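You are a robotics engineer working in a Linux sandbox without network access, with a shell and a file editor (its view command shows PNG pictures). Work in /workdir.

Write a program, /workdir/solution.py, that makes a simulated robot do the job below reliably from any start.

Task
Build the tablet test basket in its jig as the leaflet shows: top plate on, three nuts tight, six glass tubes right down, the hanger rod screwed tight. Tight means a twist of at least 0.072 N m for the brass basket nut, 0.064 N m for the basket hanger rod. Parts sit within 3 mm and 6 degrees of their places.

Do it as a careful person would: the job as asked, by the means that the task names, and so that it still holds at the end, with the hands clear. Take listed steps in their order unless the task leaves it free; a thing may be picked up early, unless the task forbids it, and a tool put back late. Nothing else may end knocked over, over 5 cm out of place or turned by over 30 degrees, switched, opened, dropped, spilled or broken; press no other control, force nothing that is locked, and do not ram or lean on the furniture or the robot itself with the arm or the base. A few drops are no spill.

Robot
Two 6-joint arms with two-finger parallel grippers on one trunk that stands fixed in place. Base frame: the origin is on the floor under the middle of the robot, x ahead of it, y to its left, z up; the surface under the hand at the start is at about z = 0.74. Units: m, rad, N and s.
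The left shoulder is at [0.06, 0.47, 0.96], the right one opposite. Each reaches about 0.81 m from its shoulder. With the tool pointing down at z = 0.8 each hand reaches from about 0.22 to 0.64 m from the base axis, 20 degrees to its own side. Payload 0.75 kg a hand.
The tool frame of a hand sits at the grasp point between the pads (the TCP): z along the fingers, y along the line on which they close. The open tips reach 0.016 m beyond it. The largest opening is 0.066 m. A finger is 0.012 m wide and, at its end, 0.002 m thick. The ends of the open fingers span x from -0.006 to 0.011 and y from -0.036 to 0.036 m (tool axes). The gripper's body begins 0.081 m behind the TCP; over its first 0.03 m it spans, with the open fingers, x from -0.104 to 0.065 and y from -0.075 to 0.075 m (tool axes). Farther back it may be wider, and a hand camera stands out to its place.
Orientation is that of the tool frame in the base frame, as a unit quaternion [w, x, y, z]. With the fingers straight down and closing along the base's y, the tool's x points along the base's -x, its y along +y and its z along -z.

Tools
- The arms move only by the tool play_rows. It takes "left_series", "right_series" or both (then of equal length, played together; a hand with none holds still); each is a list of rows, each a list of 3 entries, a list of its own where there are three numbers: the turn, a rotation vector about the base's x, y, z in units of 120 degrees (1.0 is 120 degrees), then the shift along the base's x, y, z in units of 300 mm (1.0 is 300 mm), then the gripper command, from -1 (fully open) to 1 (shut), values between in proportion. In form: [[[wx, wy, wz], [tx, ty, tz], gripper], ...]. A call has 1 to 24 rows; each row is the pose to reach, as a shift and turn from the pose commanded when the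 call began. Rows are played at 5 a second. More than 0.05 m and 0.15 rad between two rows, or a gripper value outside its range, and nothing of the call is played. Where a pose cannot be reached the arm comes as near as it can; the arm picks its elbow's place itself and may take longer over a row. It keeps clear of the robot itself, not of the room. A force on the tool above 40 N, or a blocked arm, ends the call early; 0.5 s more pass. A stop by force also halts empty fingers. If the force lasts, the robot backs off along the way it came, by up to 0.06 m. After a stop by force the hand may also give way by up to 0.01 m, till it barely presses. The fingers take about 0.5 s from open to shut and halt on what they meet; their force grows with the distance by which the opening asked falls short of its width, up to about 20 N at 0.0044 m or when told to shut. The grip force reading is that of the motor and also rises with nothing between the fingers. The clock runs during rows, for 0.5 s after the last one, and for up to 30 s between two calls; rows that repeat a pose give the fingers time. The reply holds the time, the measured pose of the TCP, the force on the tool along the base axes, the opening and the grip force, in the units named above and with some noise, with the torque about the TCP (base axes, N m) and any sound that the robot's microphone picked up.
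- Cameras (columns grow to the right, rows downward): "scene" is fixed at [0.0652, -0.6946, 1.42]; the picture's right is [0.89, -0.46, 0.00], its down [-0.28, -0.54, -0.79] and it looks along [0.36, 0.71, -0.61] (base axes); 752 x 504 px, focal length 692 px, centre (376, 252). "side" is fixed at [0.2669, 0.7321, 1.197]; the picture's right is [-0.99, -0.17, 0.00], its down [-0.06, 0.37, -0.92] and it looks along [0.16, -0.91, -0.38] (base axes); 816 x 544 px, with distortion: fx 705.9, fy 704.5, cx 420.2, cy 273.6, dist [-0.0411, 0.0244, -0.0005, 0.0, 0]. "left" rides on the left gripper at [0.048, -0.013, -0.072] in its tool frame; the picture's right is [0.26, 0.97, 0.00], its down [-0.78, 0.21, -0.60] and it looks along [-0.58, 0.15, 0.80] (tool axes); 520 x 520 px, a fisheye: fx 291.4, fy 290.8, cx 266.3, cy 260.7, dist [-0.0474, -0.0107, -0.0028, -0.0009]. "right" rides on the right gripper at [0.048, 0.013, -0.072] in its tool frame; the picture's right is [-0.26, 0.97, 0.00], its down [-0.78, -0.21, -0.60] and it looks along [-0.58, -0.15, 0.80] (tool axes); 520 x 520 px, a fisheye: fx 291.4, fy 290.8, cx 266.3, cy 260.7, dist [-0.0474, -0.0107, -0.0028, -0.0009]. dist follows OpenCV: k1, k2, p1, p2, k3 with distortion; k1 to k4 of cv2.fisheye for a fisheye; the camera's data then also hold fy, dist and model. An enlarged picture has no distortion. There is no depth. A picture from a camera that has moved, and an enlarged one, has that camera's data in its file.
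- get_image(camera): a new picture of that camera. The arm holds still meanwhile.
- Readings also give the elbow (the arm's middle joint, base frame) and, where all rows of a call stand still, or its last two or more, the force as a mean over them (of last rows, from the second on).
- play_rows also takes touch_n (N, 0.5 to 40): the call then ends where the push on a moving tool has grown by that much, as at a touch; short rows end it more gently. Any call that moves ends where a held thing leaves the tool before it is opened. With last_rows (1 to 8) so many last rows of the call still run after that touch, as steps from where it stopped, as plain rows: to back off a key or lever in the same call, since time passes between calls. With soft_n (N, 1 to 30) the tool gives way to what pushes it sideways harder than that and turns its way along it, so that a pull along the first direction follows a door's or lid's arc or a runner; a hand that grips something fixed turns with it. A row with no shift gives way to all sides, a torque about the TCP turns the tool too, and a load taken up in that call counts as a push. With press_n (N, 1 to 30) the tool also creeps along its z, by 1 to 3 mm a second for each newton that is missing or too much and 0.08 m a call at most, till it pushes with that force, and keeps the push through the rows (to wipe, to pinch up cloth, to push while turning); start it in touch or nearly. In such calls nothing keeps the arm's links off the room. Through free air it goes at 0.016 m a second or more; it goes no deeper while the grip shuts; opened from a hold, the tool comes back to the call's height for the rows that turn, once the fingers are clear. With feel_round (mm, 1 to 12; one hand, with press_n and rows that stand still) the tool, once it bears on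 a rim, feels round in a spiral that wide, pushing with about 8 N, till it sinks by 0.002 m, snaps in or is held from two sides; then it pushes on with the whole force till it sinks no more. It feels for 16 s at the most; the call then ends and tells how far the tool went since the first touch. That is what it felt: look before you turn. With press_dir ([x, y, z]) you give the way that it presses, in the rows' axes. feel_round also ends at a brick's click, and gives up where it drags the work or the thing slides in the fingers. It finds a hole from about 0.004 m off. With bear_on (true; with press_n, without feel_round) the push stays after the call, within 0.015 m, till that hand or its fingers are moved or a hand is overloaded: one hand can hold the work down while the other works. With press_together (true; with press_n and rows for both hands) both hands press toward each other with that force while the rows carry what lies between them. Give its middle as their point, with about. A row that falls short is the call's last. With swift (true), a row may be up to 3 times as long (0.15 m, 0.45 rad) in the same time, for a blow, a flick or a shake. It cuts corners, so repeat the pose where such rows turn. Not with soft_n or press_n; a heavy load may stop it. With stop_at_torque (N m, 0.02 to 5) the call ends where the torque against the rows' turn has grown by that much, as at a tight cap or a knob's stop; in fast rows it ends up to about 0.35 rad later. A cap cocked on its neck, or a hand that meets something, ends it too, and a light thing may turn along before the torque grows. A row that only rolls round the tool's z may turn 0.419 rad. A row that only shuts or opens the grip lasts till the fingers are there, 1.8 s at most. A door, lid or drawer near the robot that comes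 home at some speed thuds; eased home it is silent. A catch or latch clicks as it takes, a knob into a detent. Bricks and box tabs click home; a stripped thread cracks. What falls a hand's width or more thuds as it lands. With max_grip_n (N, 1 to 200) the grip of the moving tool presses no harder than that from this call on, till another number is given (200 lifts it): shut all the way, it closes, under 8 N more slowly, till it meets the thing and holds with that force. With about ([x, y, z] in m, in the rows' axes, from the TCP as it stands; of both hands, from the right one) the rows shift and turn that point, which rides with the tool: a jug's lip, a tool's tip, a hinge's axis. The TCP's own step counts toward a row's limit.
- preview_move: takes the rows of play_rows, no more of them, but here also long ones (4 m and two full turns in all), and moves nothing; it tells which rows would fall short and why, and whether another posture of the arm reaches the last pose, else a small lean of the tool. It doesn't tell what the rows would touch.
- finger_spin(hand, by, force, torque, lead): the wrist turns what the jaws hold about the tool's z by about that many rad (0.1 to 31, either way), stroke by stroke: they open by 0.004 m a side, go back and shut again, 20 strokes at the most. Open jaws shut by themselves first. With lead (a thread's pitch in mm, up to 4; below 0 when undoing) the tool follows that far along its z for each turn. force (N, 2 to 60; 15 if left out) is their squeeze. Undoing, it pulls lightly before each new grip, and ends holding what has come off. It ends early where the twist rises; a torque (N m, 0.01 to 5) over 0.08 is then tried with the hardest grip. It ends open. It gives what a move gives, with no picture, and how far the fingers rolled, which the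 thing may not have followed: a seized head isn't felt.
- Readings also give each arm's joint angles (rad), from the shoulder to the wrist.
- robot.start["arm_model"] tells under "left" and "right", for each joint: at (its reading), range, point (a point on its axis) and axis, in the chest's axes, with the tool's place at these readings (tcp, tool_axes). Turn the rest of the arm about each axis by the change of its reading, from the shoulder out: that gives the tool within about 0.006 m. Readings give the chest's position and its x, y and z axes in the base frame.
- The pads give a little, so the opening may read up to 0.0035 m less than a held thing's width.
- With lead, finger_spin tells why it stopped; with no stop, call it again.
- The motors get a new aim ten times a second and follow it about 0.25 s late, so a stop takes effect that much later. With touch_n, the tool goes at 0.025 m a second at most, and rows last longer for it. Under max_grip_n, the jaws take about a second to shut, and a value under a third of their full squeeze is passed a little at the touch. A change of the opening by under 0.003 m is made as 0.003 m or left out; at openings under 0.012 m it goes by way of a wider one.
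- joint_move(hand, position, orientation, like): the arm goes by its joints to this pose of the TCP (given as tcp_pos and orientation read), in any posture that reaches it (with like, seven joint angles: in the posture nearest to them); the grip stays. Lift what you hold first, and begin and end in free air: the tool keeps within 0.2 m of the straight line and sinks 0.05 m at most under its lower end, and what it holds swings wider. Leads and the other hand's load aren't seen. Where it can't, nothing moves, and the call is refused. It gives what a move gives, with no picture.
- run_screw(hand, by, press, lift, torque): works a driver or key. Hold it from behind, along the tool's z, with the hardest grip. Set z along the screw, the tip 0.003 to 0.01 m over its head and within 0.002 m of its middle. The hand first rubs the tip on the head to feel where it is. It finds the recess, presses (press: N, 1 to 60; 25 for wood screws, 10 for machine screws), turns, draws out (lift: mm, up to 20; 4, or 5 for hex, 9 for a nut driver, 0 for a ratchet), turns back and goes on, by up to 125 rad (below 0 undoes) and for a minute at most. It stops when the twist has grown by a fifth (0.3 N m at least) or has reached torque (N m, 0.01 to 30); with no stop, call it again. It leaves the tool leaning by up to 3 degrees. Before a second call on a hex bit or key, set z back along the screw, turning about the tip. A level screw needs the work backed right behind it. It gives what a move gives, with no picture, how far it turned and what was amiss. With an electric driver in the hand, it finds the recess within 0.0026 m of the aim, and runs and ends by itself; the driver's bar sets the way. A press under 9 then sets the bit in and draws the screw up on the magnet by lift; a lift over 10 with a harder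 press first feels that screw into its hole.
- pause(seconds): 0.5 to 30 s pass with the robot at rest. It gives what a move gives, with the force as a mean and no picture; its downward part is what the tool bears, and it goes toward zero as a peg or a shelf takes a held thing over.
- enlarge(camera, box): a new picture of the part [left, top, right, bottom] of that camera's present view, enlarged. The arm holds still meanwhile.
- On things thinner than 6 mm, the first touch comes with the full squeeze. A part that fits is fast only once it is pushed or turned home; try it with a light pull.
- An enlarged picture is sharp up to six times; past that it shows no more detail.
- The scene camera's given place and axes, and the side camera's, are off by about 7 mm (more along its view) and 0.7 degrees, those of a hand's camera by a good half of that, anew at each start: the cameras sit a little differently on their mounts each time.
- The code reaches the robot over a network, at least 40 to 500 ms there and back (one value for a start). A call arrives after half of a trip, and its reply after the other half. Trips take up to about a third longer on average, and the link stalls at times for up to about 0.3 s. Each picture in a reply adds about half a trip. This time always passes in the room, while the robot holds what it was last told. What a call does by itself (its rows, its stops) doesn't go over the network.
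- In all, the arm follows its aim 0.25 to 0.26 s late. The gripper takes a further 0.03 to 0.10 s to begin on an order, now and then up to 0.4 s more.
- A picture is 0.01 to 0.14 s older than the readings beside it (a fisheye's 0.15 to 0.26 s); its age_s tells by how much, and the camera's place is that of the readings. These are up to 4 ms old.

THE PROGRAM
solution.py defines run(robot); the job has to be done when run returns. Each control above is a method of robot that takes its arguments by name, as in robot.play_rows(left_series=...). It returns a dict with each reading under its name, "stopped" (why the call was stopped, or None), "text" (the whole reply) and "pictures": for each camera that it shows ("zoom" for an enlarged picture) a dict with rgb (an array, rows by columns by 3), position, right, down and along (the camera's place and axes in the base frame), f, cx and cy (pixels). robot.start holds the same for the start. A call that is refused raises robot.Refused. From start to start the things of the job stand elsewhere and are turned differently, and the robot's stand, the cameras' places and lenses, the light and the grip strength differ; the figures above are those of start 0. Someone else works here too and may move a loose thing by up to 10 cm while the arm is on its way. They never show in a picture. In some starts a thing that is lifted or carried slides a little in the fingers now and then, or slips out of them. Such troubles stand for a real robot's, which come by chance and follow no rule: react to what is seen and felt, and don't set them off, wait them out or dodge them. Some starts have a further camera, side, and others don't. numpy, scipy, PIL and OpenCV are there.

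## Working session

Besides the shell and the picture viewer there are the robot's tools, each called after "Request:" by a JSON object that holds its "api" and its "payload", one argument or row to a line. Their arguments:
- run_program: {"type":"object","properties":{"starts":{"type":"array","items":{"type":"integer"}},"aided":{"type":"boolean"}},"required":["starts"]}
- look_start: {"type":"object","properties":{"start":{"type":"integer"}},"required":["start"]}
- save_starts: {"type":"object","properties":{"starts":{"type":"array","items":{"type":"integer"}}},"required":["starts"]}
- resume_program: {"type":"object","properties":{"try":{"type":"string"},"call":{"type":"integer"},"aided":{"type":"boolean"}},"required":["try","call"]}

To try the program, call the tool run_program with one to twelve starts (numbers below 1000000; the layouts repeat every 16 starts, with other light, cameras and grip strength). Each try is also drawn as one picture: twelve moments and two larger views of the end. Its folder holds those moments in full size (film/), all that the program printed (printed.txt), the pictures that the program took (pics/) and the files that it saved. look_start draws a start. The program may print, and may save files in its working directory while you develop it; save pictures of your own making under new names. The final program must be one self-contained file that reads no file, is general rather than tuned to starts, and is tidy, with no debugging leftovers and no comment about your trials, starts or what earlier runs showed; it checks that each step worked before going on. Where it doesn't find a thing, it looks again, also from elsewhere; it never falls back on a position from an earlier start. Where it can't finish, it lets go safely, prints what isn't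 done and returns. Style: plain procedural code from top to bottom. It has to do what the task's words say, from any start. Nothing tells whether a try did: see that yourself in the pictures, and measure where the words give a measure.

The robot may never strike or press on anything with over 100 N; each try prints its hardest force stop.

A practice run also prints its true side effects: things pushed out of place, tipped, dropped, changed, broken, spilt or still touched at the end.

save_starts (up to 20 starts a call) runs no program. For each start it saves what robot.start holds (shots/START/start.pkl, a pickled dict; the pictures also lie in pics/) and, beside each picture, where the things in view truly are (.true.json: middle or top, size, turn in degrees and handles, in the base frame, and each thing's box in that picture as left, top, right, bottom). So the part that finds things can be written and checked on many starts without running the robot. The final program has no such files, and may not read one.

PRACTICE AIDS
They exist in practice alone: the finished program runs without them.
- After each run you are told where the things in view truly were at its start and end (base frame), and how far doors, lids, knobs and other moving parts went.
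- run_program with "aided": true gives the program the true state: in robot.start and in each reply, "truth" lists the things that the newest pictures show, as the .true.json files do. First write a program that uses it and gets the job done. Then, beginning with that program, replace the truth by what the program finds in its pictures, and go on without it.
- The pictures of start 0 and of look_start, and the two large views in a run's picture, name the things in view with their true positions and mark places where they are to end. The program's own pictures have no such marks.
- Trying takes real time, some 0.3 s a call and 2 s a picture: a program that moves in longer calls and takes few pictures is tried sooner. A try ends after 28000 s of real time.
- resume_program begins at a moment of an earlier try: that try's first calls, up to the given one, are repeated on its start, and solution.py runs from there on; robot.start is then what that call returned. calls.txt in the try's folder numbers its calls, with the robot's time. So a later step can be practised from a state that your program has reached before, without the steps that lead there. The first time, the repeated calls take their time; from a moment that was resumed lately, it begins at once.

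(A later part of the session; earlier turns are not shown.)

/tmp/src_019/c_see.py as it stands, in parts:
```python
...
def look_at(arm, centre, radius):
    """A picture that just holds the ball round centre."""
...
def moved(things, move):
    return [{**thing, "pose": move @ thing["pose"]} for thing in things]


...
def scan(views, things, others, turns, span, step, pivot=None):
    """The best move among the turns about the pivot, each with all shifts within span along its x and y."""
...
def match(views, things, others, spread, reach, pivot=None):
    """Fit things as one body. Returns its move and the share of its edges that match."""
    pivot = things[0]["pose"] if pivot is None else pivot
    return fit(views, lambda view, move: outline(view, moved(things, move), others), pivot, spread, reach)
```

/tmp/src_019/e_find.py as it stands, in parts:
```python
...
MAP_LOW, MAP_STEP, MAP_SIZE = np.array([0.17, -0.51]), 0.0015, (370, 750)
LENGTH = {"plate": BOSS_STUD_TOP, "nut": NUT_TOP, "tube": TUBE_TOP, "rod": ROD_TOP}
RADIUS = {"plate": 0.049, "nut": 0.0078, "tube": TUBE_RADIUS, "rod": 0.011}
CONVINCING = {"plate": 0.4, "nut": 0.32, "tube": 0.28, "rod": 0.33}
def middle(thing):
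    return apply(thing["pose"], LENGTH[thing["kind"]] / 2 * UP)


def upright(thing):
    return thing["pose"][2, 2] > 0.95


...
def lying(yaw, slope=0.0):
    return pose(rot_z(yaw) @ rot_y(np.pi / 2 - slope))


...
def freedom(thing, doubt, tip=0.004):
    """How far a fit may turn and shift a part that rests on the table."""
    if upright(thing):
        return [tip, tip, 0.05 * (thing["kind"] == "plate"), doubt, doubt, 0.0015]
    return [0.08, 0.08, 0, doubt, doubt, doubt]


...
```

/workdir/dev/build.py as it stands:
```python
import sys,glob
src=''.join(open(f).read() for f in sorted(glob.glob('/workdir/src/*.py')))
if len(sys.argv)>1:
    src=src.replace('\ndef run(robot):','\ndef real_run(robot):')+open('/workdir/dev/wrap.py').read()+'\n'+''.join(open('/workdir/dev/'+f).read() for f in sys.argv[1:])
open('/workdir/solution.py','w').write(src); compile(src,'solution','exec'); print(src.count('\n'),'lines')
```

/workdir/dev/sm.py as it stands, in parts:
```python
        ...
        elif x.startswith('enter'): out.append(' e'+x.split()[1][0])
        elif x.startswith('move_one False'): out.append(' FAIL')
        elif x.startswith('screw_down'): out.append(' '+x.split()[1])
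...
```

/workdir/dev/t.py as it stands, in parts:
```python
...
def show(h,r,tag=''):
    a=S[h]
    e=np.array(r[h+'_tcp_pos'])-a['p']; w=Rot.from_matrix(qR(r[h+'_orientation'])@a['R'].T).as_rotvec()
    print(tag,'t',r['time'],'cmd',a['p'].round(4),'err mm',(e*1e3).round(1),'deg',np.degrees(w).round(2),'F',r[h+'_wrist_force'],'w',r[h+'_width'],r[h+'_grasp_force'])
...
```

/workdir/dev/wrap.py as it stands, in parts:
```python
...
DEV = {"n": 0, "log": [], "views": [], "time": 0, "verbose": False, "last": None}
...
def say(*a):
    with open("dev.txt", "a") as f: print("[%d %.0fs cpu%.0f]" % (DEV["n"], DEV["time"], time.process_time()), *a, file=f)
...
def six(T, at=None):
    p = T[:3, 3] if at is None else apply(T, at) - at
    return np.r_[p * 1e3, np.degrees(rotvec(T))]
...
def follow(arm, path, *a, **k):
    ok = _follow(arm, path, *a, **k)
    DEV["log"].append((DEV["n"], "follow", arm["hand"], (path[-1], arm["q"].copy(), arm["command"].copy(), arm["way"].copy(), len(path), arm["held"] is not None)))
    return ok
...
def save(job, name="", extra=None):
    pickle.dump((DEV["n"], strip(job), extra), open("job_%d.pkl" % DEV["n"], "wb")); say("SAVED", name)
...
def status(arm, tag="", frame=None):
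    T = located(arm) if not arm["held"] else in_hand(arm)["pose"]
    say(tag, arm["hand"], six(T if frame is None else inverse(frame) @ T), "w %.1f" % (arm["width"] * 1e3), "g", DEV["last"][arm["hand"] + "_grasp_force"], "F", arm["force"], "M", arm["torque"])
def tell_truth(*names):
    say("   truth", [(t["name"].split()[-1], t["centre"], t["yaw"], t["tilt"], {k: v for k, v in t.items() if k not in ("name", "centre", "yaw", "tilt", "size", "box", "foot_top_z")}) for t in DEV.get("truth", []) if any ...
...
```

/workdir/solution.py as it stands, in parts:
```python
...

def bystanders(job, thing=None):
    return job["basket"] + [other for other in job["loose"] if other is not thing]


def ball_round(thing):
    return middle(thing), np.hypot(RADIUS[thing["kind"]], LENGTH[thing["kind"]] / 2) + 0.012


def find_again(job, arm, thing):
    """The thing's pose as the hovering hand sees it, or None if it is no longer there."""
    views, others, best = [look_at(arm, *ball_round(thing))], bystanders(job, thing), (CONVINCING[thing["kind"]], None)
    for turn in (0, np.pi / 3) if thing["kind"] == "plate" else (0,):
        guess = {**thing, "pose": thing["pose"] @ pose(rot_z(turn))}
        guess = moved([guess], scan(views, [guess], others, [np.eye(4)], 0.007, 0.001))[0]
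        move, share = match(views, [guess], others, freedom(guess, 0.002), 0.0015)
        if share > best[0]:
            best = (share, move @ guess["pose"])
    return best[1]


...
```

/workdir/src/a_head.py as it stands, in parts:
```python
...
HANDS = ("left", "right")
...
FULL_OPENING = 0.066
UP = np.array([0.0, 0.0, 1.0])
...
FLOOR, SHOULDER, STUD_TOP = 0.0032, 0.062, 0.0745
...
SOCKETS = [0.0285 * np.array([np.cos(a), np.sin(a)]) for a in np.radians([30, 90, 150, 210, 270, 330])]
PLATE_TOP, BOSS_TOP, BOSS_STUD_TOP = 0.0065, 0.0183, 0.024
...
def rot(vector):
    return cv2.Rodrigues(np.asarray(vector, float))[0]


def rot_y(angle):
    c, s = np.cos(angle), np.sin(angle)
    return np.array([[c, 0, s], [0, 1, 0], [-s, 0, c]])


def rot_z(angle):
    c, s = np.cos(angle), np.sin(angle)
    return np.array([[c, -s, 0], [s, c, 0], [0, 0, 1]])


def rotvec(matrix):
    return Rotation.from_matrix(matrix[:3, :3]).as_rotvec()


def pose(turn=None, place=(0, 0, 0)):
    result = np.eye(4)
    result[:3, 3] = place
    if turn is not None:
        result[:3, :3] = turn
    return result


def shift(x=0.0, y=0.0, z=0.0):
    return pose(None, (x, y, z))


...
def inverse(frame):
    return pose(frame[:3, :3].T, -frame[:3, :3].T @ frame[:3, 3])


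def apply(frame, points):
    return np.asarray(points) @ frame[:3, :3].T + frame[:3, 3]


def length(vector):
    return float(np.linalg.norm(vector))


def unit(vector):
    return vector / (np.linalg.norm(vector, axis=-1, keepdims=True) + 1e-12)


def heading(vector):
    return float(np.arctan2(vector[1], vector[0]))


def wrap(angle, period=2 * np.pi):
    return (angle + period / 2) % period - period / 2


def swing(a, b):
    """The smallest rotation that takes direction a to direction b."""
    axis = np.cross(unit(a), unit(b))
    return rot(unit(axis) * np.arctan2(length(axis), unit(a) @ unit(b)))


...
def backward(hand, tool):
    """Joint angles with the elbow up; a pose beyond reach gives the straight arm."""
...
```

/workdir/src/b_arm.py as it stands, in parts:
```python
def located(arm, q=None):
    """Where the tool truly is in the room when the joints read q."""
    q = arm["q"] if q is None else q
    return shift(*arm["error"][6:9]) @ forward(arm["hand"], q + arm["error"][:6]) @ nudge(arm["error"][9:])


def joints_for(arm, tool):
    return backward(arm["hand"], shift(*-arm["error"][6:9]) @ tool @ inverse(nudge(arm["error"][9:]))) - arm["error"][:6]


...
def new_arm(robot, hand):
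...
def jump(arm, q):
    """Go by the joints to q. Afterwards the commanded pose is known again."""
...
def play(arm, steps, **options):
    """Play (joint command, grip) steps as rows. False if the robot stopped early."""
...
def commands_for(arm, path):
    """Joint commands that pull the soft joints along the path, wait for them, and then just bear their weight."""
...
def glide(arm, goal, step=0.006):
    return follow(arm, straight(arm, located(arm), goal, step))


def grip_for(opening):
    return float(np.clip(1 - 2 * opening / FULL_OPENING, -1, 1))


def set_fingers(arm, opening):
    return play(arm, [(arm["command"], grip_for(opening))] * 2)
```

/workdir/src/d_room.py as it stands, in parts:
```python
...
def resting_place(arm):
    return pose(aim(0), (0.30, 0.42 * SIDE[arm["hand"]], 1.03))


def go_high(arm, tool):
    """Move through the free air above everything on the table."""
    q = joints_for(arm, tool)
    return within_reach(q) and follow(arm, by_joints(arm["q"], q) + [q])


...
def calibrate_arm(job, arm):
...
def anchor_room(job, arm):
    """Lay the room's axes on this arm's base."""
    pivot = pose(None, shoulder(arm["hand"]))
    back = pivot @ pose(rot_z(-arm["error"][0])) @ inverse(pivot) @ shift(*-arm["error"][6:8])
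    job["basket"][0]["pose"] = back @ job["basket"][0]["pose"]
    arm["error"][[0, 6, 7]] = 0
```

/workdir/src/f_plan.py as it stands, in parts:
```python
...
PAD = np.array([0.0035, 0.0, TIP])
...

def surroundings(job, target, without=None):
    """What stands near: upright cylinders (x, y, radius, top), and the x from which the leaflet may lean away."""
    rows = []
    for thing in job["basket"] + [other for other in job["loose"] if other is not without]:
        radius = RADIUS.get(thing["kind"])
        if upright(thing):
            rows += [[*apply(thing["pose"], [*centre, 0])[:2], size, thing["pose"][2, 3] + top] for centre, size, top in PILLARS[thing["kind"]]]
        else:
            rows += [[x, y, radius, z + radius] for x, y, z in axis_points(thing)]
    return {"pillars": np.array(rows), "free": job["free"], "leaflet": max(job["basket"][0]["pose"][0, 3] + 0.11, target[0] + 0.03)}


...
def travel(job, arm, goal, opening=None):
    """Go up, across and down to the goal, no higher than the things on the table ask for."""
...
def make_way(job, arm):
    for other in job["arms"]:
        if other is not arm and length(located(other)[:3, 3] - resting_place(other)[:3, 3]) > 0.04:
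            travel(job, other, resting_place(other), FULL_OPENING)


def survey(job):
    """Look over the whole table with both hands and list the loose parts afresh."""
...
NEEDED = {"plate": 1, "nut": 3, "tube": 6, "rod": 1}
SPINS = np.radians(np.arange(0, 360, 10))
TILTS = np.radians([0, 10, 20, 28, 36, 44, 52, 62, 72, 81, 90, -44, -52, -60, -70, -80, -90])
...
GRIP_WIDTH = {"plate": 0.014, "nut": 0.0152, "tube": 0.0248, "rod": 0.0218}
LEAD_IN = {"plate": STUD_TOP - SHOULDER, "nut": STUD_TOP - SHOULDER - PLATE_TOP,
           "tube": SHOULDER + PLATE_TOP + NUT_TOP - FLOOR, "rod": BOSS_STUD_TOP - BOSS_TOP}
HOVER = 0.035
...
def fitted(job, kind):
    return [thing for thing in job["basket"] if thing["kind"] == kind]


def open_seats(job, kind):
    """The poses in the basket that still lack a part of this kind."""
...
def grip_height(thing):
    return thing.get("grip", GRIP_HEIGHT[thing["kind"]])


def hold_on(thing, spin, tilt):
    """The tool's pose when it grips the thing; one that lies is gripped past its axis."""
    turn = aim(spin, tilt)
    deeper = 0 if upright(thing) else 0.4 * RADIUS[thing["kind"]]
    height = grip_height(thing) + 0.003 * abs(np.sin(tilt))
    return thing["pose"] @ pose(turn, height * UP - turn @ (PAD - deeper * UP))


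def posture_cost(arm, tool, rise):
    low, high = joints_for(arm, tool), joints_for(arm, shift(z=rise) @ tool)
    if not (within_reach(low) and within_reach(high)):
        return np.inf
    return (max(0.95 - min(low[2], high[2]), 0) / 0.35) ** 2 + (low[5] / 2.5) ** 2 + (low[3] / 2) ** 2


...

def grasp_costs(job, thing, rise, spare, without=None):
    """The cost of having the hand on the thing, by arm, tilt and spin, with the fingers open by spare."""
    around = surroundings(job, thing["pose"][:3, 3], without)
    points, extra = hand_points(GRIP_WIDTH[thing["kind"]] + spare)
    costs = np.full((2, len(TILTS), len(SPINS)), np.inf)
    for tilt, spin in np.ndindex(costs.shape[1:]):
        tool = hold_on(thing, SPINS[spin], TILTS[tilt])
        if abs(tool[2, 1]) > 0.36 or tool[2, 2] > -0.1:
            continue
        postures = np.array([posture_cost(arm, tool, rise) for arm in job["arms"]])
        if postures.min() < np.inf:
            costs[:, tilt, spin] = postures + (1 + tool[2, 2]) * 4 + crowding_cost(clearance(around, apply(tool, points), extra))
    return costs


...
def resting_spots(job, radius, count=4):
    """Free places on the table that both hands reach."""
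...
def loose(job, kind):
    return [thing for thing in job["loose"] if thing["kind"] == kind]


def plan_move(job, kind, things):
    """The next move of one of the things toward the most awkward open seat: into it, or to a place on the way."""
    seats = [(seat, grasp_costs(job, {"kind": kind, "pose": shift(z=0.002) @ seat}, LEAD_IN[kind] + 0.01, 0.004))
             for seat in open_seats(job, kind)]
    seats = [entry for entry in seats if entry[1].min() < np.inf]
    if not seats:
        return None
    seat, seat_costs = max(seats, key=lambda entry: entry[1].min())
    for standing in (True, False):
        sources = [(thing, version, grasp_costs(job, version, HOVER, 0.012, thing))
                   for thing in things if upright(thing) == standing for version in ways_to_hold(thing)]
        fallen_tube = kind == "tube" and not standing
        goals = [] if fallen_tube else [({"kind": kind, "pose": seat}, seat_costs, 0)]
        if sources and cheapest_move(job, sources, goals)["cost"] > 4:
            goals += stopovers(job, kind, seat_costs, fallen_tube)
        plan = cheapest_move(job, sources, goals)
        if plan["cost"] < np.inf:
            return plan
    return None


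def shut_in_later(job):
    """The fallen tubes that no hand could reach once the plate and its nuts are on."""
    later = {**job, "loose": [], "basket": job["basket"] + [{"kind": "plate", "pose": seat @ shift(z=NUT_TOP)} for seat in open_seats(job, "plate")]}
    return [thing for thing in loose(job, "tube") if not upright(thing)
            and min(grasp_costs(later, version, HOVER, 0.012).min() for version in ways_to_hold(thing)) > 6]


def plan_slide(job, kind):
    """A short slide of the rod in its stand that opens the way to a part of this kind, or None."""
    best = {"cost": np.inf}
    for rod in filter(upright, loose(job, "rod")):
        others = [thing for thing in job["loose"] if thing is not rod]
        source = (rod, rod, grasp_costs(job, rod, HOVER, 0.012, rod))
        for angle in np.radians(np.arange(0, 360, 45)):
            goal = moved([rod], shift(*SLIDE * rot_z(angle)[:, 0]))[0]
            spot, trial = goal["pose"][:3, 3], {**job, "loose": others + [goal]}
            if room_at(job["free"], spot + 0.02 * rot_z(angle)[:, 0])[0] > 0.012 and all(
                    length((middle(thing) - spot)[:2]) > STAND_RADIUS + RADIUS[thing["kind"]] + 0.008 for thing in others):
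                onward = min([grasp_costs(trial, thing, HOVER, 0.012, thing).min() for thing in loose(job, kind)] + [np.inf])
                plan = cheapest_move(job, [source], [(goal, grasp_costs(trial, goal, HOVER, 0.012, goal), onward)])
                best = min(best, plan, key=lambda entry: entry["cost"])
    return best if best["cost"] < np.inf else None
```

```bash
cd /workdir/dev; sed -i 's/; sh=\[\]$//' p1.py; python3 p1.py 10 > /tmp/b.txt &
cd /workdir; cat > src/g_hand.py <<'EOF'


# ---------------------------------------------------------------- taking a part

def bystanders(job, thing=None):
    return job["basket"] + [other for other in job["loose"] if other is not thing]


def without(things, thing):
    return [other for other in things if other is not thing]


def ball_round(thing):
    return middle(thing), np.hypot(RADIUS[thing["kind"]], LENGTH[thing["kind"]] / 2) + 0.012


def find_again(job, arm, thing):
    """The thing's pose as the hovering hand sees it, or None if it is no longer there."""
    views, others, best = [look_at(arm, *ball_round(thing))], bystanders(job, thing), (CONVINCING[thing["kind"]], None)
    for turn in (0, np.pi / 3) if thing["kind"] == "plate" else (0,):
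        guess = {**thing, "pose": thing["pose"] @ pose(rot_z(turn))}
        guess = moved([guess], scan(views, [guess], others, [np.eye(4)], 0.007, 0.001))[0]
        move, share = match(views, [guess], others, freedom(guess, 0.002), 0.0015)
        if share > best[0]:
            best = (share, move @ guess["pose"])
    return best[1]


def in_hand(arm):
    return moved([arm["held"]], located(arm))[0]


def tool_for(arm, place):
    """The tool's pose that brings the held part to this place."""
    return place @ inverse(arm["held"]["pose"])


def still_held(arm):
    return -0.0045 < arm["width"] - GRIP_WIDTH[arm["held"]["kind"]] < 0.003


def measure_held(job, arm, view):
    """Find how the part sits in the fingers, also after it has slid or swung between them."""
    thing, tool = in_hand(arm), located(arm)
    kind, axis = thing["kind"], thing["pose"][:3, 2]
    across = unit(np.cross(tool[:3, 1], axis))
    pivot = pose(np.stack([across, np.cross(axis, across), axis], 1), apply(thing["pose"], grip_height(thing) * UP))
    spread = [0.01, 0.04, 0.03 * (kind == "plate"), 0.002, 0.0007, 0.001]
    slides = [shift(z=z) @ pose(rot_y(angle)) for z in (0, -0.003, -0.006) for angle in np.radians(np.arange(-15, 16, 3))]
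    fits = []
    for first in (np.eye(4), scan([view], [thing], job["basket"], slides, 0.002, 0.001, pivot)):
        move, share = match([view], moved([thing], first), job["basket"], spread, 0.002, first @ pivot)
        fits.append((share - 0.05 * len(fits), move @ first))
    share, move = max(fits, key=lambda result: result[0])
    if share > CONVINCING[kind]:
        arm["held"]["pose"] = inverse(tool) @ move @ thing["pose"]
    return share > CONVINCING[kind]


def check_held(job, arm):
    return still_held(arm) and measure_held(job, arm, look_at(arm, *ball_round(in_hand(arm))))


def settle(arm, tool, point, sideways, upward):
    """Aim again until this point of the tool is where the pose has it. False if it stays well off."""
    for attempt in range(4):
        off = apply(located(arm), point) - apply(tool, point)
        error = max(length(off[:2]) / sideways, abs(off[2]) / upward)
        if error < 1 + 0.3 * attempt or attempt == 3:
            return error < 2
        glide(arm, tool)


def take_hold(job, plan):
    """Shut the fingers on the planned part. Returns "held", "replan" if it lies a little otherwise, or "lost"."""
    arm, thing, version = plan["arm"], plan["thing"], plan["version"]
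    planned = hold_on(version, plan["take"], plan["tilt"])
    make_way(job, arm)
    seen = find_again(job, arm, thing) if travel(job, arm, shift(z=HOVER) @ planned, GRIP_WIDTH[thing["kind"]] + 0.012) else None
    if seen is None:
        return "lost"
    part = moved([version], seen @ inverse(thing["pose"]))[0]
    thing["pose"] = seen
    tool = hold_on(part, plan["take"], plan["tilt"])
    if length(tool[:3, 3] - planned[:3, 3]) > 0.005 or length(rotvec(tool @ inverse(planned))) > 0.15:
        return "replan"
    if not (glide(arm, shift(z=0.6 * HOVER) @ tool) and glide(arm, tool) and settle(arm, tool, PAD, 0.0015, 0.0015)):
        return "lost"
    part = moved([part], inverse(located(arm)))[0]
    set_fingers(arm, 0)
    arm["held"] = moved([part], shift(y=-apply(part["pose"], grip_height(part) * UP)[1]))[0]
    job["loose"] = without(job["loose"], thing)
    return "held" if still_held(arm) else "lost"


def lift(job, arm):
    return glide(arm, shift(z=HOVER) @ located(arm)) and check_held(job, arm)


def let_go(arm, opening):
    arm["held"] = None
    set_fingers(arm, opening)
    glide(arm, shift(z=0.022) @ located(arm))


def leave_on_table(job, arm, place):
    """Bring the held part straight to this place on the table and let go of it."""
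    kind = arm["held"]["kind"]
    glide(arm, tool_for(arm, place), 0.003)
    job["loose"].append({"kind": kind, "pose": pose(place[:3, :3], [*in_hand(arm)["pose"][:2, 3], place[2, 3]])})
    let_go(arm, GRIP_WIDTH[kind] + 0.012)


def set_down(job, arm, place):
    """Carry the held part to a place on the table. False if it is lost on the way."""
    travel(job, arm, tool_for(arm, shift(z=0.02) @ place))
    if not check_held(job, arm):
        return False
    glide(arm, tool_for(arm, shift(z=0.008) @ place))
    leave_on_table(job, arm, shift(z=-0.0015) @ place)
    return True


# ---------------------------------------------------------------- fitting a part

THREAD = {"nut": 0.0042, "rod": 0.0042}
SNAGS = {"plate": [LEAD_IN["plate"]], "tube": [LEAD_IN["tube"], SHOULDER + PLATE_TOP - FLOOR, 0.010 - FLOOR]}


def basket_move(job, views, pivot, also=()):
    """How the jig and its plate are displaced in these pictures, or None if they don't show."""
    move, share = match(views, job["basket"][:2], job["basket"][2:] + list(also), [0.006] * 3 + [0.002] * 3, 0.003, pivot)
    return move if share > 0.3 else None


def basket_views(job, arm, thing):
    wide = look_at(arm, job["basket"][0]["pose"][:3, 3] + 0.05 * UP, 0.07)
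    return [wide] if thing["kind"] == "plate" else [wide, look_at(arm, *ball_round(thing))]


def sight_seat(job, arm, seat):
    """Take basket and held part from the same place. Returns the seat's pose as this hand sees it, or None."""
    if not still_held(arm):
        return None
    views = basket_views(job, arm, in_hand(arm))
    move = basket_move(job, views, seat, [in_hand(arm)]) if measure_held(job, arm, views[-1]) else None
    return None if move is None else move @ seat


def inspect(job, arm, thing):
    """The pose in which a part that was let go sits on the basket, or None if it isn't there."""
    for step_back in (0, 0.015):
        if step_back:
            glide(arm, shift(z=step_back) @ located(arm))
        views = basket_views(job, arm, thing)
        move = basket_move(job, views, thing["pose"], [thing])
        if move is None:
            continue
        spread = [0.02, 0.02, 0.02 * (thing["kind"] == "plate"), 0.002, 0.002, 0.002]
        fits = [(*match(views, moved([thing], move @ shift(z=z)), moved(job["basket"], move), spread, 0.002), z) for z in (0, 0.0055)]
        better, share, z = max(fits, key=lambda result: result[1])
        if share > 0.7 * CONVINCING[thing["kind"]]:
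            return inverse(move) @ better @ move @ shift(z=z) @ thing["pose"]
    return None


def lower(arm, seat, height, step=0.004):
    """Bring the held part to this height over its seat. Returns how far it stayed above that."""
    glide(arm, tool_for(arm, seat @ shift(z=height)), step)
    return (inverse(seat) @ in_hand(arm)["pose"])[2, 3] - height


def line_up(arm, seat, height):
    lower(arm, seat, height, 0.007)
    settle(arm, tool_for(arm, seat @ shift(z=height)), arm["held"]["pose"][:3, 3], 0.0007, 0.0015)


def pass_snag(arm, seat, height):
    """Lower the held part past an edge at this height. If it lands on the edge, lift it and swing its foot aside a little."""
    for attempt in range(4):
        pivot = shift(z=height + 0.06)
        aimed = seat @ pivot @ pose(rot(0.015 * (attempt > 0) * rot_z(2.1 * attempt)[:, 0])) @ inverse(pivot)
        line_up(arm, aimed, height + 0.004)
        if lower(arm, aimed, height - 0.005) < 0.0025:
            return True
    return False


def through_hole(job, seat):
    """A tube's seat, leaning so that it passes through the middle of the plate's hole."""
    holes = apply(job["basket"][1]["pose"], [[*socket, PLATE_TOP / 2] for socket in SOCKETS]) - seat[:3, 3]
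    return pose(swing(UP, min(holes, key=length)) @ seat[:3, :3], seat[:3, 3])


def enter(job, arm, seat, seen):
    """One try at bringing the held part from above its seat down into it, or onto its thread."""
    kind = arm["held"]["kind"]
    if kind not in THREAD:
        if not all(pass_snag(arm, seen, height) for height in SNAGS[kind]):
            return False
        return kind == "tube" or lower(arm, seen, -0.001) < 0.0035
    line_up(arm, seen, LEAD_IN[kind] + 0.0035)
    lower(arm, seen, THREAD[kind] - 0.002, 0.003)
    seen = sight_seat(job, arm, seat)
    if seen is None:
        return False
    foot = (inverse(seen) @ in_hand(arm)["pose"])[:3, 3]
    return length(foot[:2]) + foot[2] < THREAD[kind] + 0.0038


def insert(job, plan):
    """Put the held part into its seat, let go and see where it is. False if that doesn't show, or if it wouldn't go in."""
    arm, kind = plan["arm"], plan["thing"]["kind"]
    seat = through_hole(job, plan["goal"]) if kind == "tube" else plan["goal"]
    travel(job, arm, tool_for(arm, seat @ shift(z=LEAD_IN[kind] + 0.008)))
    seen = seat
    for attempt in range(6):
        sighted = sight_seat(job, arm, seat)
        seen = seen if sighted is None else sighted
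        if sighted is not None and enter(job, arm, seat, seen) or not still_held(arm):
            break
        lower(arm, seen, LEAD_IN[kind] + 0.008 + 0.004 * (attempt % 2), 0.008)
    else:
        return False
    let_go(arm, GRIP_WIDTH[kind] + 0.005)
    thing = {"kind": kind, "pose": seat @ shift(z=THREAD.get(kind, 0))}
    sits = inspect(job, arm, thing)
    if sits is None:
        return False
    if length(middle({**thing, "pose": sits}) - middle(thing)) > 0.003:
        job["loose"].append({**thing, "pose": sits})
    else:
        flat = pose(rot_z(heading(sits[:, 0])), [*sits[:2, 3], seat[2, 3]])
        job["basket"].append({**thing, "pose": flat} if kind == "plate" else thing)
    return True
EOF
cat > src/h_screw.py <<'EOF'


# ---------------------------------------------------------------- screwing

PITCH = 0.0007
TWIST = 0.1
STROKE_SPARE = 0.008
BEAR_DOWN = 0.0015


def plan_strokes(job, thing):
    """The arm, tilt and range of spins with which the thing is best screwed down, or None."""
    costs = grasp_costs(job, thing, 0.015, STROKE_SPARE)
    step, best = SPINS[1], (np.inf, None)
    for arm, tilt, first in np.ndindex(costs.shape):
        for count in range(3, 28):
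            worst = costs[arm, tilt].take(range(first, first + count + 1), mode="wrap").max()
            if worst == np.inf:
                break
            cost = 14 / (count * step) + 0.4 * worst
            if cost < best[0]:
                best = (cost, (job["arms"][arm], TILTS[tilt], (first + count) * step, first * step))
    return best[1]


def sweep(arm, thing, tilt, start, end, step):
    """The commands that carry the fingers round the thing from one (spin, height) to another."""
    count = int(abs(end[0] - start[0]) / step) + 1
    tools = [hold_on(moved([thing], shift(z=z))[0], spin, tilt) for spin, z in np.linspace(start, end, count + 1)[1:]]
    return commands_for(arm, [joints_for(arm, tool) for tool in tools])


def regrip(arm, thing, tilt, start, end):
    """Open, swing to the other spin and shut. True if the fingers are then on the thing."""
    wide = grip_for(GRIP_WIDTH[thing["kind"]] + STROKE_SPARE)
    *swinging, resting = sweep(arm, thing, tilt, start, end, 0.41 / (1 + 1.5 * abs(np.sin(tilt))))
    steps = [(command, wide) for command in [arm["command"], *swinging, swinging[-1], resting]] + [(resting, 1)]
    return play(arm, steps, swift=True) and abs(arm["width"] - GRIP_WIDTH[thing["kind"]]) < 0.004


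def turn(arm, thing, tilt, start, end, step):
    """Turn the gripped thing. Returns the spin that the fingers got to, and whether the twist stopped them."""
    steps = [(command, 1) for command in sweep(arm, thing, tilt, start, end, step)[:-1]]
    free = play(arm, steps, swift=step > 0.12, stop_at_torque=TWIST)
    now = heading((inverse(thing["pose"]) @ located(arm))[:3, 1]) - np.pi / 2
    between_ends = (start[0] + end[0]) / 2
    return between_ends + wrap(now - between_ends), not free and "torque" in arm["stopped"]


def run_down(arm, thing, tilt, first, last, height):
    """Turn stroke by stroke, from first to last spin. True once the twist has stopped two strokes."""
    spin, stops = (first + last) / 2, 0
    for _ in range(int(60 / (first - last)) + 6):
        if not regrip(arm, thing, tilt, (spin, height), (first, height)):
            return False
        goal = max(last, first - 1.2) if stops else last
        step = (0.3 if height > 0.0012 and not stops else 0.2) / (1 + 1.5 * abs(np.sin(tilt)))
        sunk = max(height - PITCH * (first - goal) / (2 * np.pi), 0)
        spin, stopped = turn(arm, thing, tilt, (first, height - BEAR_DOWN), (goal, sunk - BEAR_DOWN), step)
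        height = max(height - PITCH * (first - spin) / (2 * np.pi), 0)
        stops += stopped
        if stops == 2:
            return True
    return False


def screw_down(job, thing):
    """Screw a part that sits on its thread down till it is tight. One that is gone is struck from the basket."""
    kind = thing["kind"]
    job["basket"] = without(job["basket"], thing)
    seat = min(open_seats(job, kind), key=lambda seat: length(seat[:3, 3] - thing["pose"][:3, 3]))
    seated = {"kind": kind, "pose": pose(None, seat[:3, 3])}
    height, strokes, twisted = thing["pose"][2, 3] - seat[2, 3], plan_strokes(job, seated), False
    if strokes is None:
        job["basket"].append(thing)
        return False
    arm, tilt, first, last = strokes
    grip = shift(z=height) @ hold_on(seated, (first + last) / 2, tilt)
    with_it = {**job, "basket": job["basket"] + [thing]}
    make_way(with_it, arm)
    travel(with_it, arm, shift(z=0.02) @ grip, GRIP_WIDTH[kind] + STROKE_SPARE)
    move = basket_move(job, basket_views(job, arm, thing), seat, [thing])
    if move is not None:
        off = shift(*(apply(move, seat[:3, 3]) - seat[:3, 3]))
        twisted = glide(arm, off @ grip) and run_down(arm, moved([seated], off)[0], tilt, first, last, height)
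    let_go(arm, GRIP_WIDTH[kind] + STROKE_SPARE)
    sits = inspect(job, arm, seated)
    if sits is None:
        return False
    height = np.clip(sits[2, 3] - seat[2, 3], 0, THREAD[kind])
    job["basket"].append({**moved([seated], shift(z=height))[0], "tight": twisted and height < 0.002})
    return job["basket"][-1]["tight"]
EOF
cat > src/i_run.py <<'EOF'


# ---------------------------------------------------------------- the job

def prepare(job):
    """Find the jig, calibrate both arms on it and list the loose parts."""
    for arm in job["arms"]:
        jump(arm, backward(arm["hand"], resting_place(arm)))
    for arm in job["arms"]:
        if not (calibrate_arm(job, arm) or calibrate_arm(job, arm)):
            return False
        if arm is job["arms"][0]:
            anchor_room(job, arm)
            go_high(arm, resting_place(arm))
    survey(job)
    return True


def free_hand(job, arm):
    """After a setback: set down what the hand still holds, and lift it clear."""
    if arm["held"] and still_held(arm):
        thing = in_hand(arm)
        laid = shift(z=RADIUS[thing["kind"]]) @ lying(heading(thing["pose"][:, 2])) @ shift(z=-LENGTH[thing["kind"]] / 2)
        places = [spot @ (np.eye(4) if upright(thing) and thing["kind"] != "rod" else laid) @ pose(rot_z(spin))
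                  for spot in resting_spots(job, max(LENGTH[thing["kind"]] / 2, RADIUS[thing["kind"]])) for spin in SPINS]
        costs = [posture_cost(arm, tool_for(arm, place), HOVER) + 4 * tool_for(arm, place)[2, 2] for place in places]
        if places and set_down(job, arm, places[int(np.argmin(costs))]):
            return
    let_go(arm, min(arm["width"] + 0.008, FULL_OPENING))


def carry_out(job, plan):
    """Make a planned move. False if the table has to be looked at again."""
    arm, outcome = plan["arm"], take_hold(job, plan)
    if outcome == "replan":
        return True
    if outcome == "held" and plan.get("slide"):
        leave_on_table(job, arm, plan["goal"])
        return False
    if outcome == "held" and lift(job, arm) and (insert(job, plan) if plan["final"] else set_down(job, arm, plan["goal"])):
        return True
    free_hand(job, arm)
    return False


def finished(job, kind):
    return sum(kind not in THREAD or thing.get("tight", False) for thing in fitted(job, kind))


def fit_all(job, kind):
    """Fit all parts of this kind. After a setback the table is looked over again."""
    setbacks = 0
    for _ in range(8 * NEEDED[kind] + 10):
        if finished(job, kind) == NEEDED[kind] or setbacks > 5:
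            break
        slack = [thing for thing in fitted(job, kind) if kind in THREAD and not thing.get("tight")]
        if slack:
            setbacks += not screw_down(job, slack[0])
            continue
        plan = plan_move(job, "tube", shut_in_later(job)) if kind == "plate" else None
        plan = plan or plan_move(job, kind, loose(job, kind)) or (None if job["slid"] else plan_slide(job, kind))
        if plan is None or not carry_out(job, plan):
            setbacks += 1
            survey(job)
    return finished(job, kind) == NEEDED[kind]


def run(robot):
    job = {"arms": [new_arm(robot, hand) for hand in HANDS], "basket": [], "loose": [], "surveys": 0, "slid": False,
           "free": np.zeros(MAP_SIZE[::-1], np.float32)}
    if not prepare(job):
        print("Not done: the jig was not found, so nothing was fitted.")
        return
    done = all(fit_all(job, kind) for kind in NEEDED)
    make_way(job, None)
    lacking = ["%d %s" % (count - finished(job, kind), kind) for kind, count in NEEDED.items() if finished(job, kind) < count]
    print("The basket is built." if done else "Not done. Not fitted or not tight: " + ", ".join(lacking))
EOF
python3 - <<'EOF'
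p='/workdir/src/f_plan.py'; s=open(p).read()
s=s.replace('''    return best if best["cost"] < np.inf else None
''','''    return {**best, "slide": True} if best["cost"] < np.inf else None
''')
s=s.replace('''    """The next move of one of the things toward the most awkward open seat: into it, or to a place on the way."""
''','''    """The next move of one of the things toward the most awkward open seat: into it, or to a place on the way."""
    if not things:
        return None
''')
s=s.replace('''def surroundings(job, target, without=None):''','''def without(things, thing):
    return [other for other in things if other is not thing]


def surroundings(job, target, taken=None):''')
s=s.replace('''job["basket"] + [other for other in job["loose"] if other is not without]''','''job["basket"] + without(job["loose"], taken)''')
s=s.replace("def grasp_costs(job, thing, rise, spare, without=None):","def grasp_costs(job, thing, rise, spare, taken=None):").replace('thing["pose"][:3, 3], without)','thing["pose"][:3, 3], taken)')
s=s.replace('''others = [thing for thing in job["loose"] if thing is not rod]''','''others = without(job["loose"], rod)''')
open(p,'w').write(s)
p='/workdir/src/g_hand.py'; s=open(p).read()
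s=s.replace('''def bystanders(job, thing=None):
    return job["basket"] + [other for other in job["loose"] if other is not thing]


def without(things, thing):
    return [other for other in things if other is not thing]


''','')
s=s.replace('''    views, others, best = [look_at(arm, *ball_round(thing))], bystanders(job, thing), (CONVINCING[thing["kind"]], None)
''','''    views, others = [look_at(arm, *ball_round(thing))], job["basket"] + without(job["loose"], thing)
    best = (CONVINCING[thing["kind"]], None)
''')
open(p,'w').write(s)
p='/workdir/src/i_run.py'; s=open(p).read()
s=s.replace('''        leave_on_table(job, arm, plan["goal"])
''','''        leave_on_table(job, arm, plan["goal"])
        job["slid"] = True
''')
open(p,'w').write(s)
EOF
wait; cat /tmp/b.txt
```

```text
10 35s shut 1 | t~L t-90 c11 (0.28,0.11)g68 | pL t0 c0 | nL t0 c1 | nL t0 c1 | nL t0 c1 | tL t10 c2 | tL t28 c3 | tL t36 c4 | t~R t0 c6 (0.33,-0.00) | tL t10 c3 | t~R t0 c4 (0.33,-0.00) | tL t10 c2 | t~R t-60 c9 (0.27,-0.05) | tL t10 c3 | rL t0 c0
```

```bash
cd /workdir/dev; python3 - <<'EOF'
p='wrap.py'; s=open(p).read()
s=s.replace('arm["way"].copy(), ','None, ')
open(p,'w').write(s)
EOF
cat > tr.py <<'EOF'
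# tracing of the main functions
def _trace(name, after=None, before=None):
    f = globals()[name]
    def g(*a, **k):
        if before: before(*a, **k)
        r = f(*a, **k)
        if after: after(r, *a, **k)
        return r
    globals()[name] = g
def tell_plan(p, job, kind, things=True):
    if not things: return
    if p is None: say("PLAN", kind, "NONE"); return
    say("PLAN", kind, p["arm"]["hand"], "slide" if p.get("slide") else "final" if p["final"] else "relay" if p["goal"][2, 2] > 0.9 else "lay", "tilt %.0f cost %.1f" % (np.degrees(p["tilt"]), p["cost"]), "from", np.round(middle(p["thing"]) * 1e3), "to", np.round(p["goal"][:3, 3] * 1e3), "grip %.0f" % (grip_height(p["version"]) * 1e3))
def near_truth(kind, at=None):
    name = {"nut": "nut", "rod": "hanger rod", "tube": "glass", "plate": "top plate"}[kind]
    T = [t for t in DEV["last"].get("truth", DEV.get("truth", [])) if name in t["name"]]
    if at is not None: T = sorted(T, key=lambda t: length(np.array(t["centre"]) - at))[:1]
    return [(t["centre"], t["yaw"], t["tilt"]) for t in T]
def shares(k):
    return ["%.2f" % l[3][2] for l in DEV["log"][-8:] if l[1] == "match"][-k:]
def checkpoint(job, *a):
    DEV["job"] = job
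    if DEV["log"] and [l for l in DEV["log"] if l[1] in ("play_rows", "enlarge", "joint_move")]: save(job)
_trace("plan_move", tell_plan); _trace("plan_slide", tell_plan)
_trace("prepare", before=lambda job: DEV.update(job=job))
_trace("carry_out", lambda r, job, plan: say("move_one", r), checkpoint)
_trace("screw_down", lambda r, job, thing: say("screw_down", r, near_truth(thing["kind"], middle(thing))), checkpoint)
_trace("find_again", lambda r, job, arm, thing: say("  find_again", None if r is None else six(r @ inverse(thing["pose"]), middle(thing)), shares(2 if thing["kind"] == "plate" else 1)))
_trace("take_hold", lambda r, job, plan: say("  fetch", r, "w %.1f" % (plan["arm"]["width"] * 1e3), "g", DEV["last"][plan["arm"]["hand"] + "_grasp_force"], "F", plan["arm"]["force"]))
_trace("measure_held", lambda r, job, arm, view: say("    held", r, six(inverse(DEV["old"]) @ arm["held"]["pose"]), shares(2)), lambda job, arm, view: DEV.update(old=arm["held"]["pose"]))
_trace("sight_seat", lambda r, job, arm, seat: say("    seat", None if r is None else (six(inverse(seat) @ r), "part", six(inverse(r) @ in_hand(arm)["pose"])), shares(1)))
_trace("lower", lambda r, arm, seat, height, *a: status(arm, "    lower %.1f" % (height * 1e3), seat))
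_trace("settle", lambda r, arm, tool, point, *a: say("    settle", r, (apply(located(arm), point) - apply(tool, point)) * 1e3))
_trace("pass_snag", lambda r, arm, seat, height: say("    snag %.0f" % (height * 1e3), r))
_trace("enter", lambda r, job, arm, *a: say("  enter", r, near_truth(arm["held"]["kind"], middle(in_hand(arm)))))
_trace("leave_on_table", lambda r, job, arm, place: say("  left", middle(job["loose"][-1]) * 1e3, near_truth(job["loose"][-1]["kind"], middle(job["loose"][-1]))))
_trace("inspect", lambda r, job, arm, thing: say("  inspect", None if r is None else six(inverse(thing["pose"]) @ r), shares(3), near_truth(thing["kind"], middle(thing))))
_trace("plan_strokes", lambda r, *a: say("STROKES", r and (r[0]["hand"], np.degrees(r[1:]))))
_trace("free_hand", before=lambda job, arm: say("  free_hand", arm["held"] and arm["held"]["kind"], "w %.1f" % (arm["width"] * 1e3)))
def _tell_stroke(r, arm, thing, tilt, start, end, *a):
    off = (apply(located(arm), PAD) - apply(hold_on(moved([thing], shift(z=end[1]))[0], r[0] if a else end[0], tilt), PAD)) * 1e3
    say("    turn" if a else "    regrip", (round(start[0] - r[0], 2), r[1]) if a else r, "h %.1f" % (end[1] * 1e3), off, "w %.1f" % (arm["width"] * 1e3), "F", arm["force"], "Mz %.2f roll %.2f" % (arm["torque"][2], arm["torque"] @ located(arm)[:3, 2]), near_truth(thing["kind"], middle(thing)) if a else "")
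_trace("regrip", _tell_stroke); _trace("turn", _tell_stroke)
_trace("calibrate_arm", lambda r, job, arm: say("calibrated", arm["hand"], r, len(arm["fixes"])))
EOF
cat > s1.py <<'EOF'
def main(robot):
    job = {"arms": [new_arm(robot, hand) for hand in HANDS], "basket": [], "loose": [], "surveys": 0, "slid": False, "free": np.zeros(MAP_SIZE[::-1], np.float32)}
    if not prepare(job): return
    had = [t for t in loose(job, "tube") if not upright(t)]
    if not fit_all(job, "plate"): return
    last = []
    for n in range(5 if had else 0):
        target = [t for t in loose(job, "tube") if not upright(t)] or last
        if not target: break
        plan = plan_move(job, "tube", target)
        mine = plan is not None
        plan = plan or plan_move(job, "tube", loose(job, "tube"))
        if plan is None: break
        if not carry_out(job, plan): survey(job); last = []
        elif mine and plan["final"] and not any(plan["thing"] is t for t in job["loose"]): break
        elif mine: last = job["loose"][-1:]
    blocked = [t for t in loose(job, "nut") if grasp_costs(job, t, HOVER, 0.012, t).min() == np.inf]
    if blocked:
        job["loose"] = [t for t in job["loose"] if t["kind"] != "nut" or t is blocked[0]]
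        plan = plan_slide(job, "nut")
        if plan: carry_out(job, plan); survey(job); tell_truth("hanger")
    fit_all(job, "rod")
    make_way(job, None)
EOF
python3 - <<'EOF'
p='sm.py'; s=open(p).read()
s=s.replace("        elif x.startswith('move_one False')","        elif x.startswith('snag') and 'False' in x: out.append(' '+x.replace(' False','!').replace('snag ','s'))\n        elif x.startswith('move_one False')")
open(p,'w').write(s)
EOF
python3 build.py tr.py s1.py; python3 -m pyflakes ../solution.py 2>&1 | head
```

```text
1734 lines
python3.13: No module named pyflakes
```

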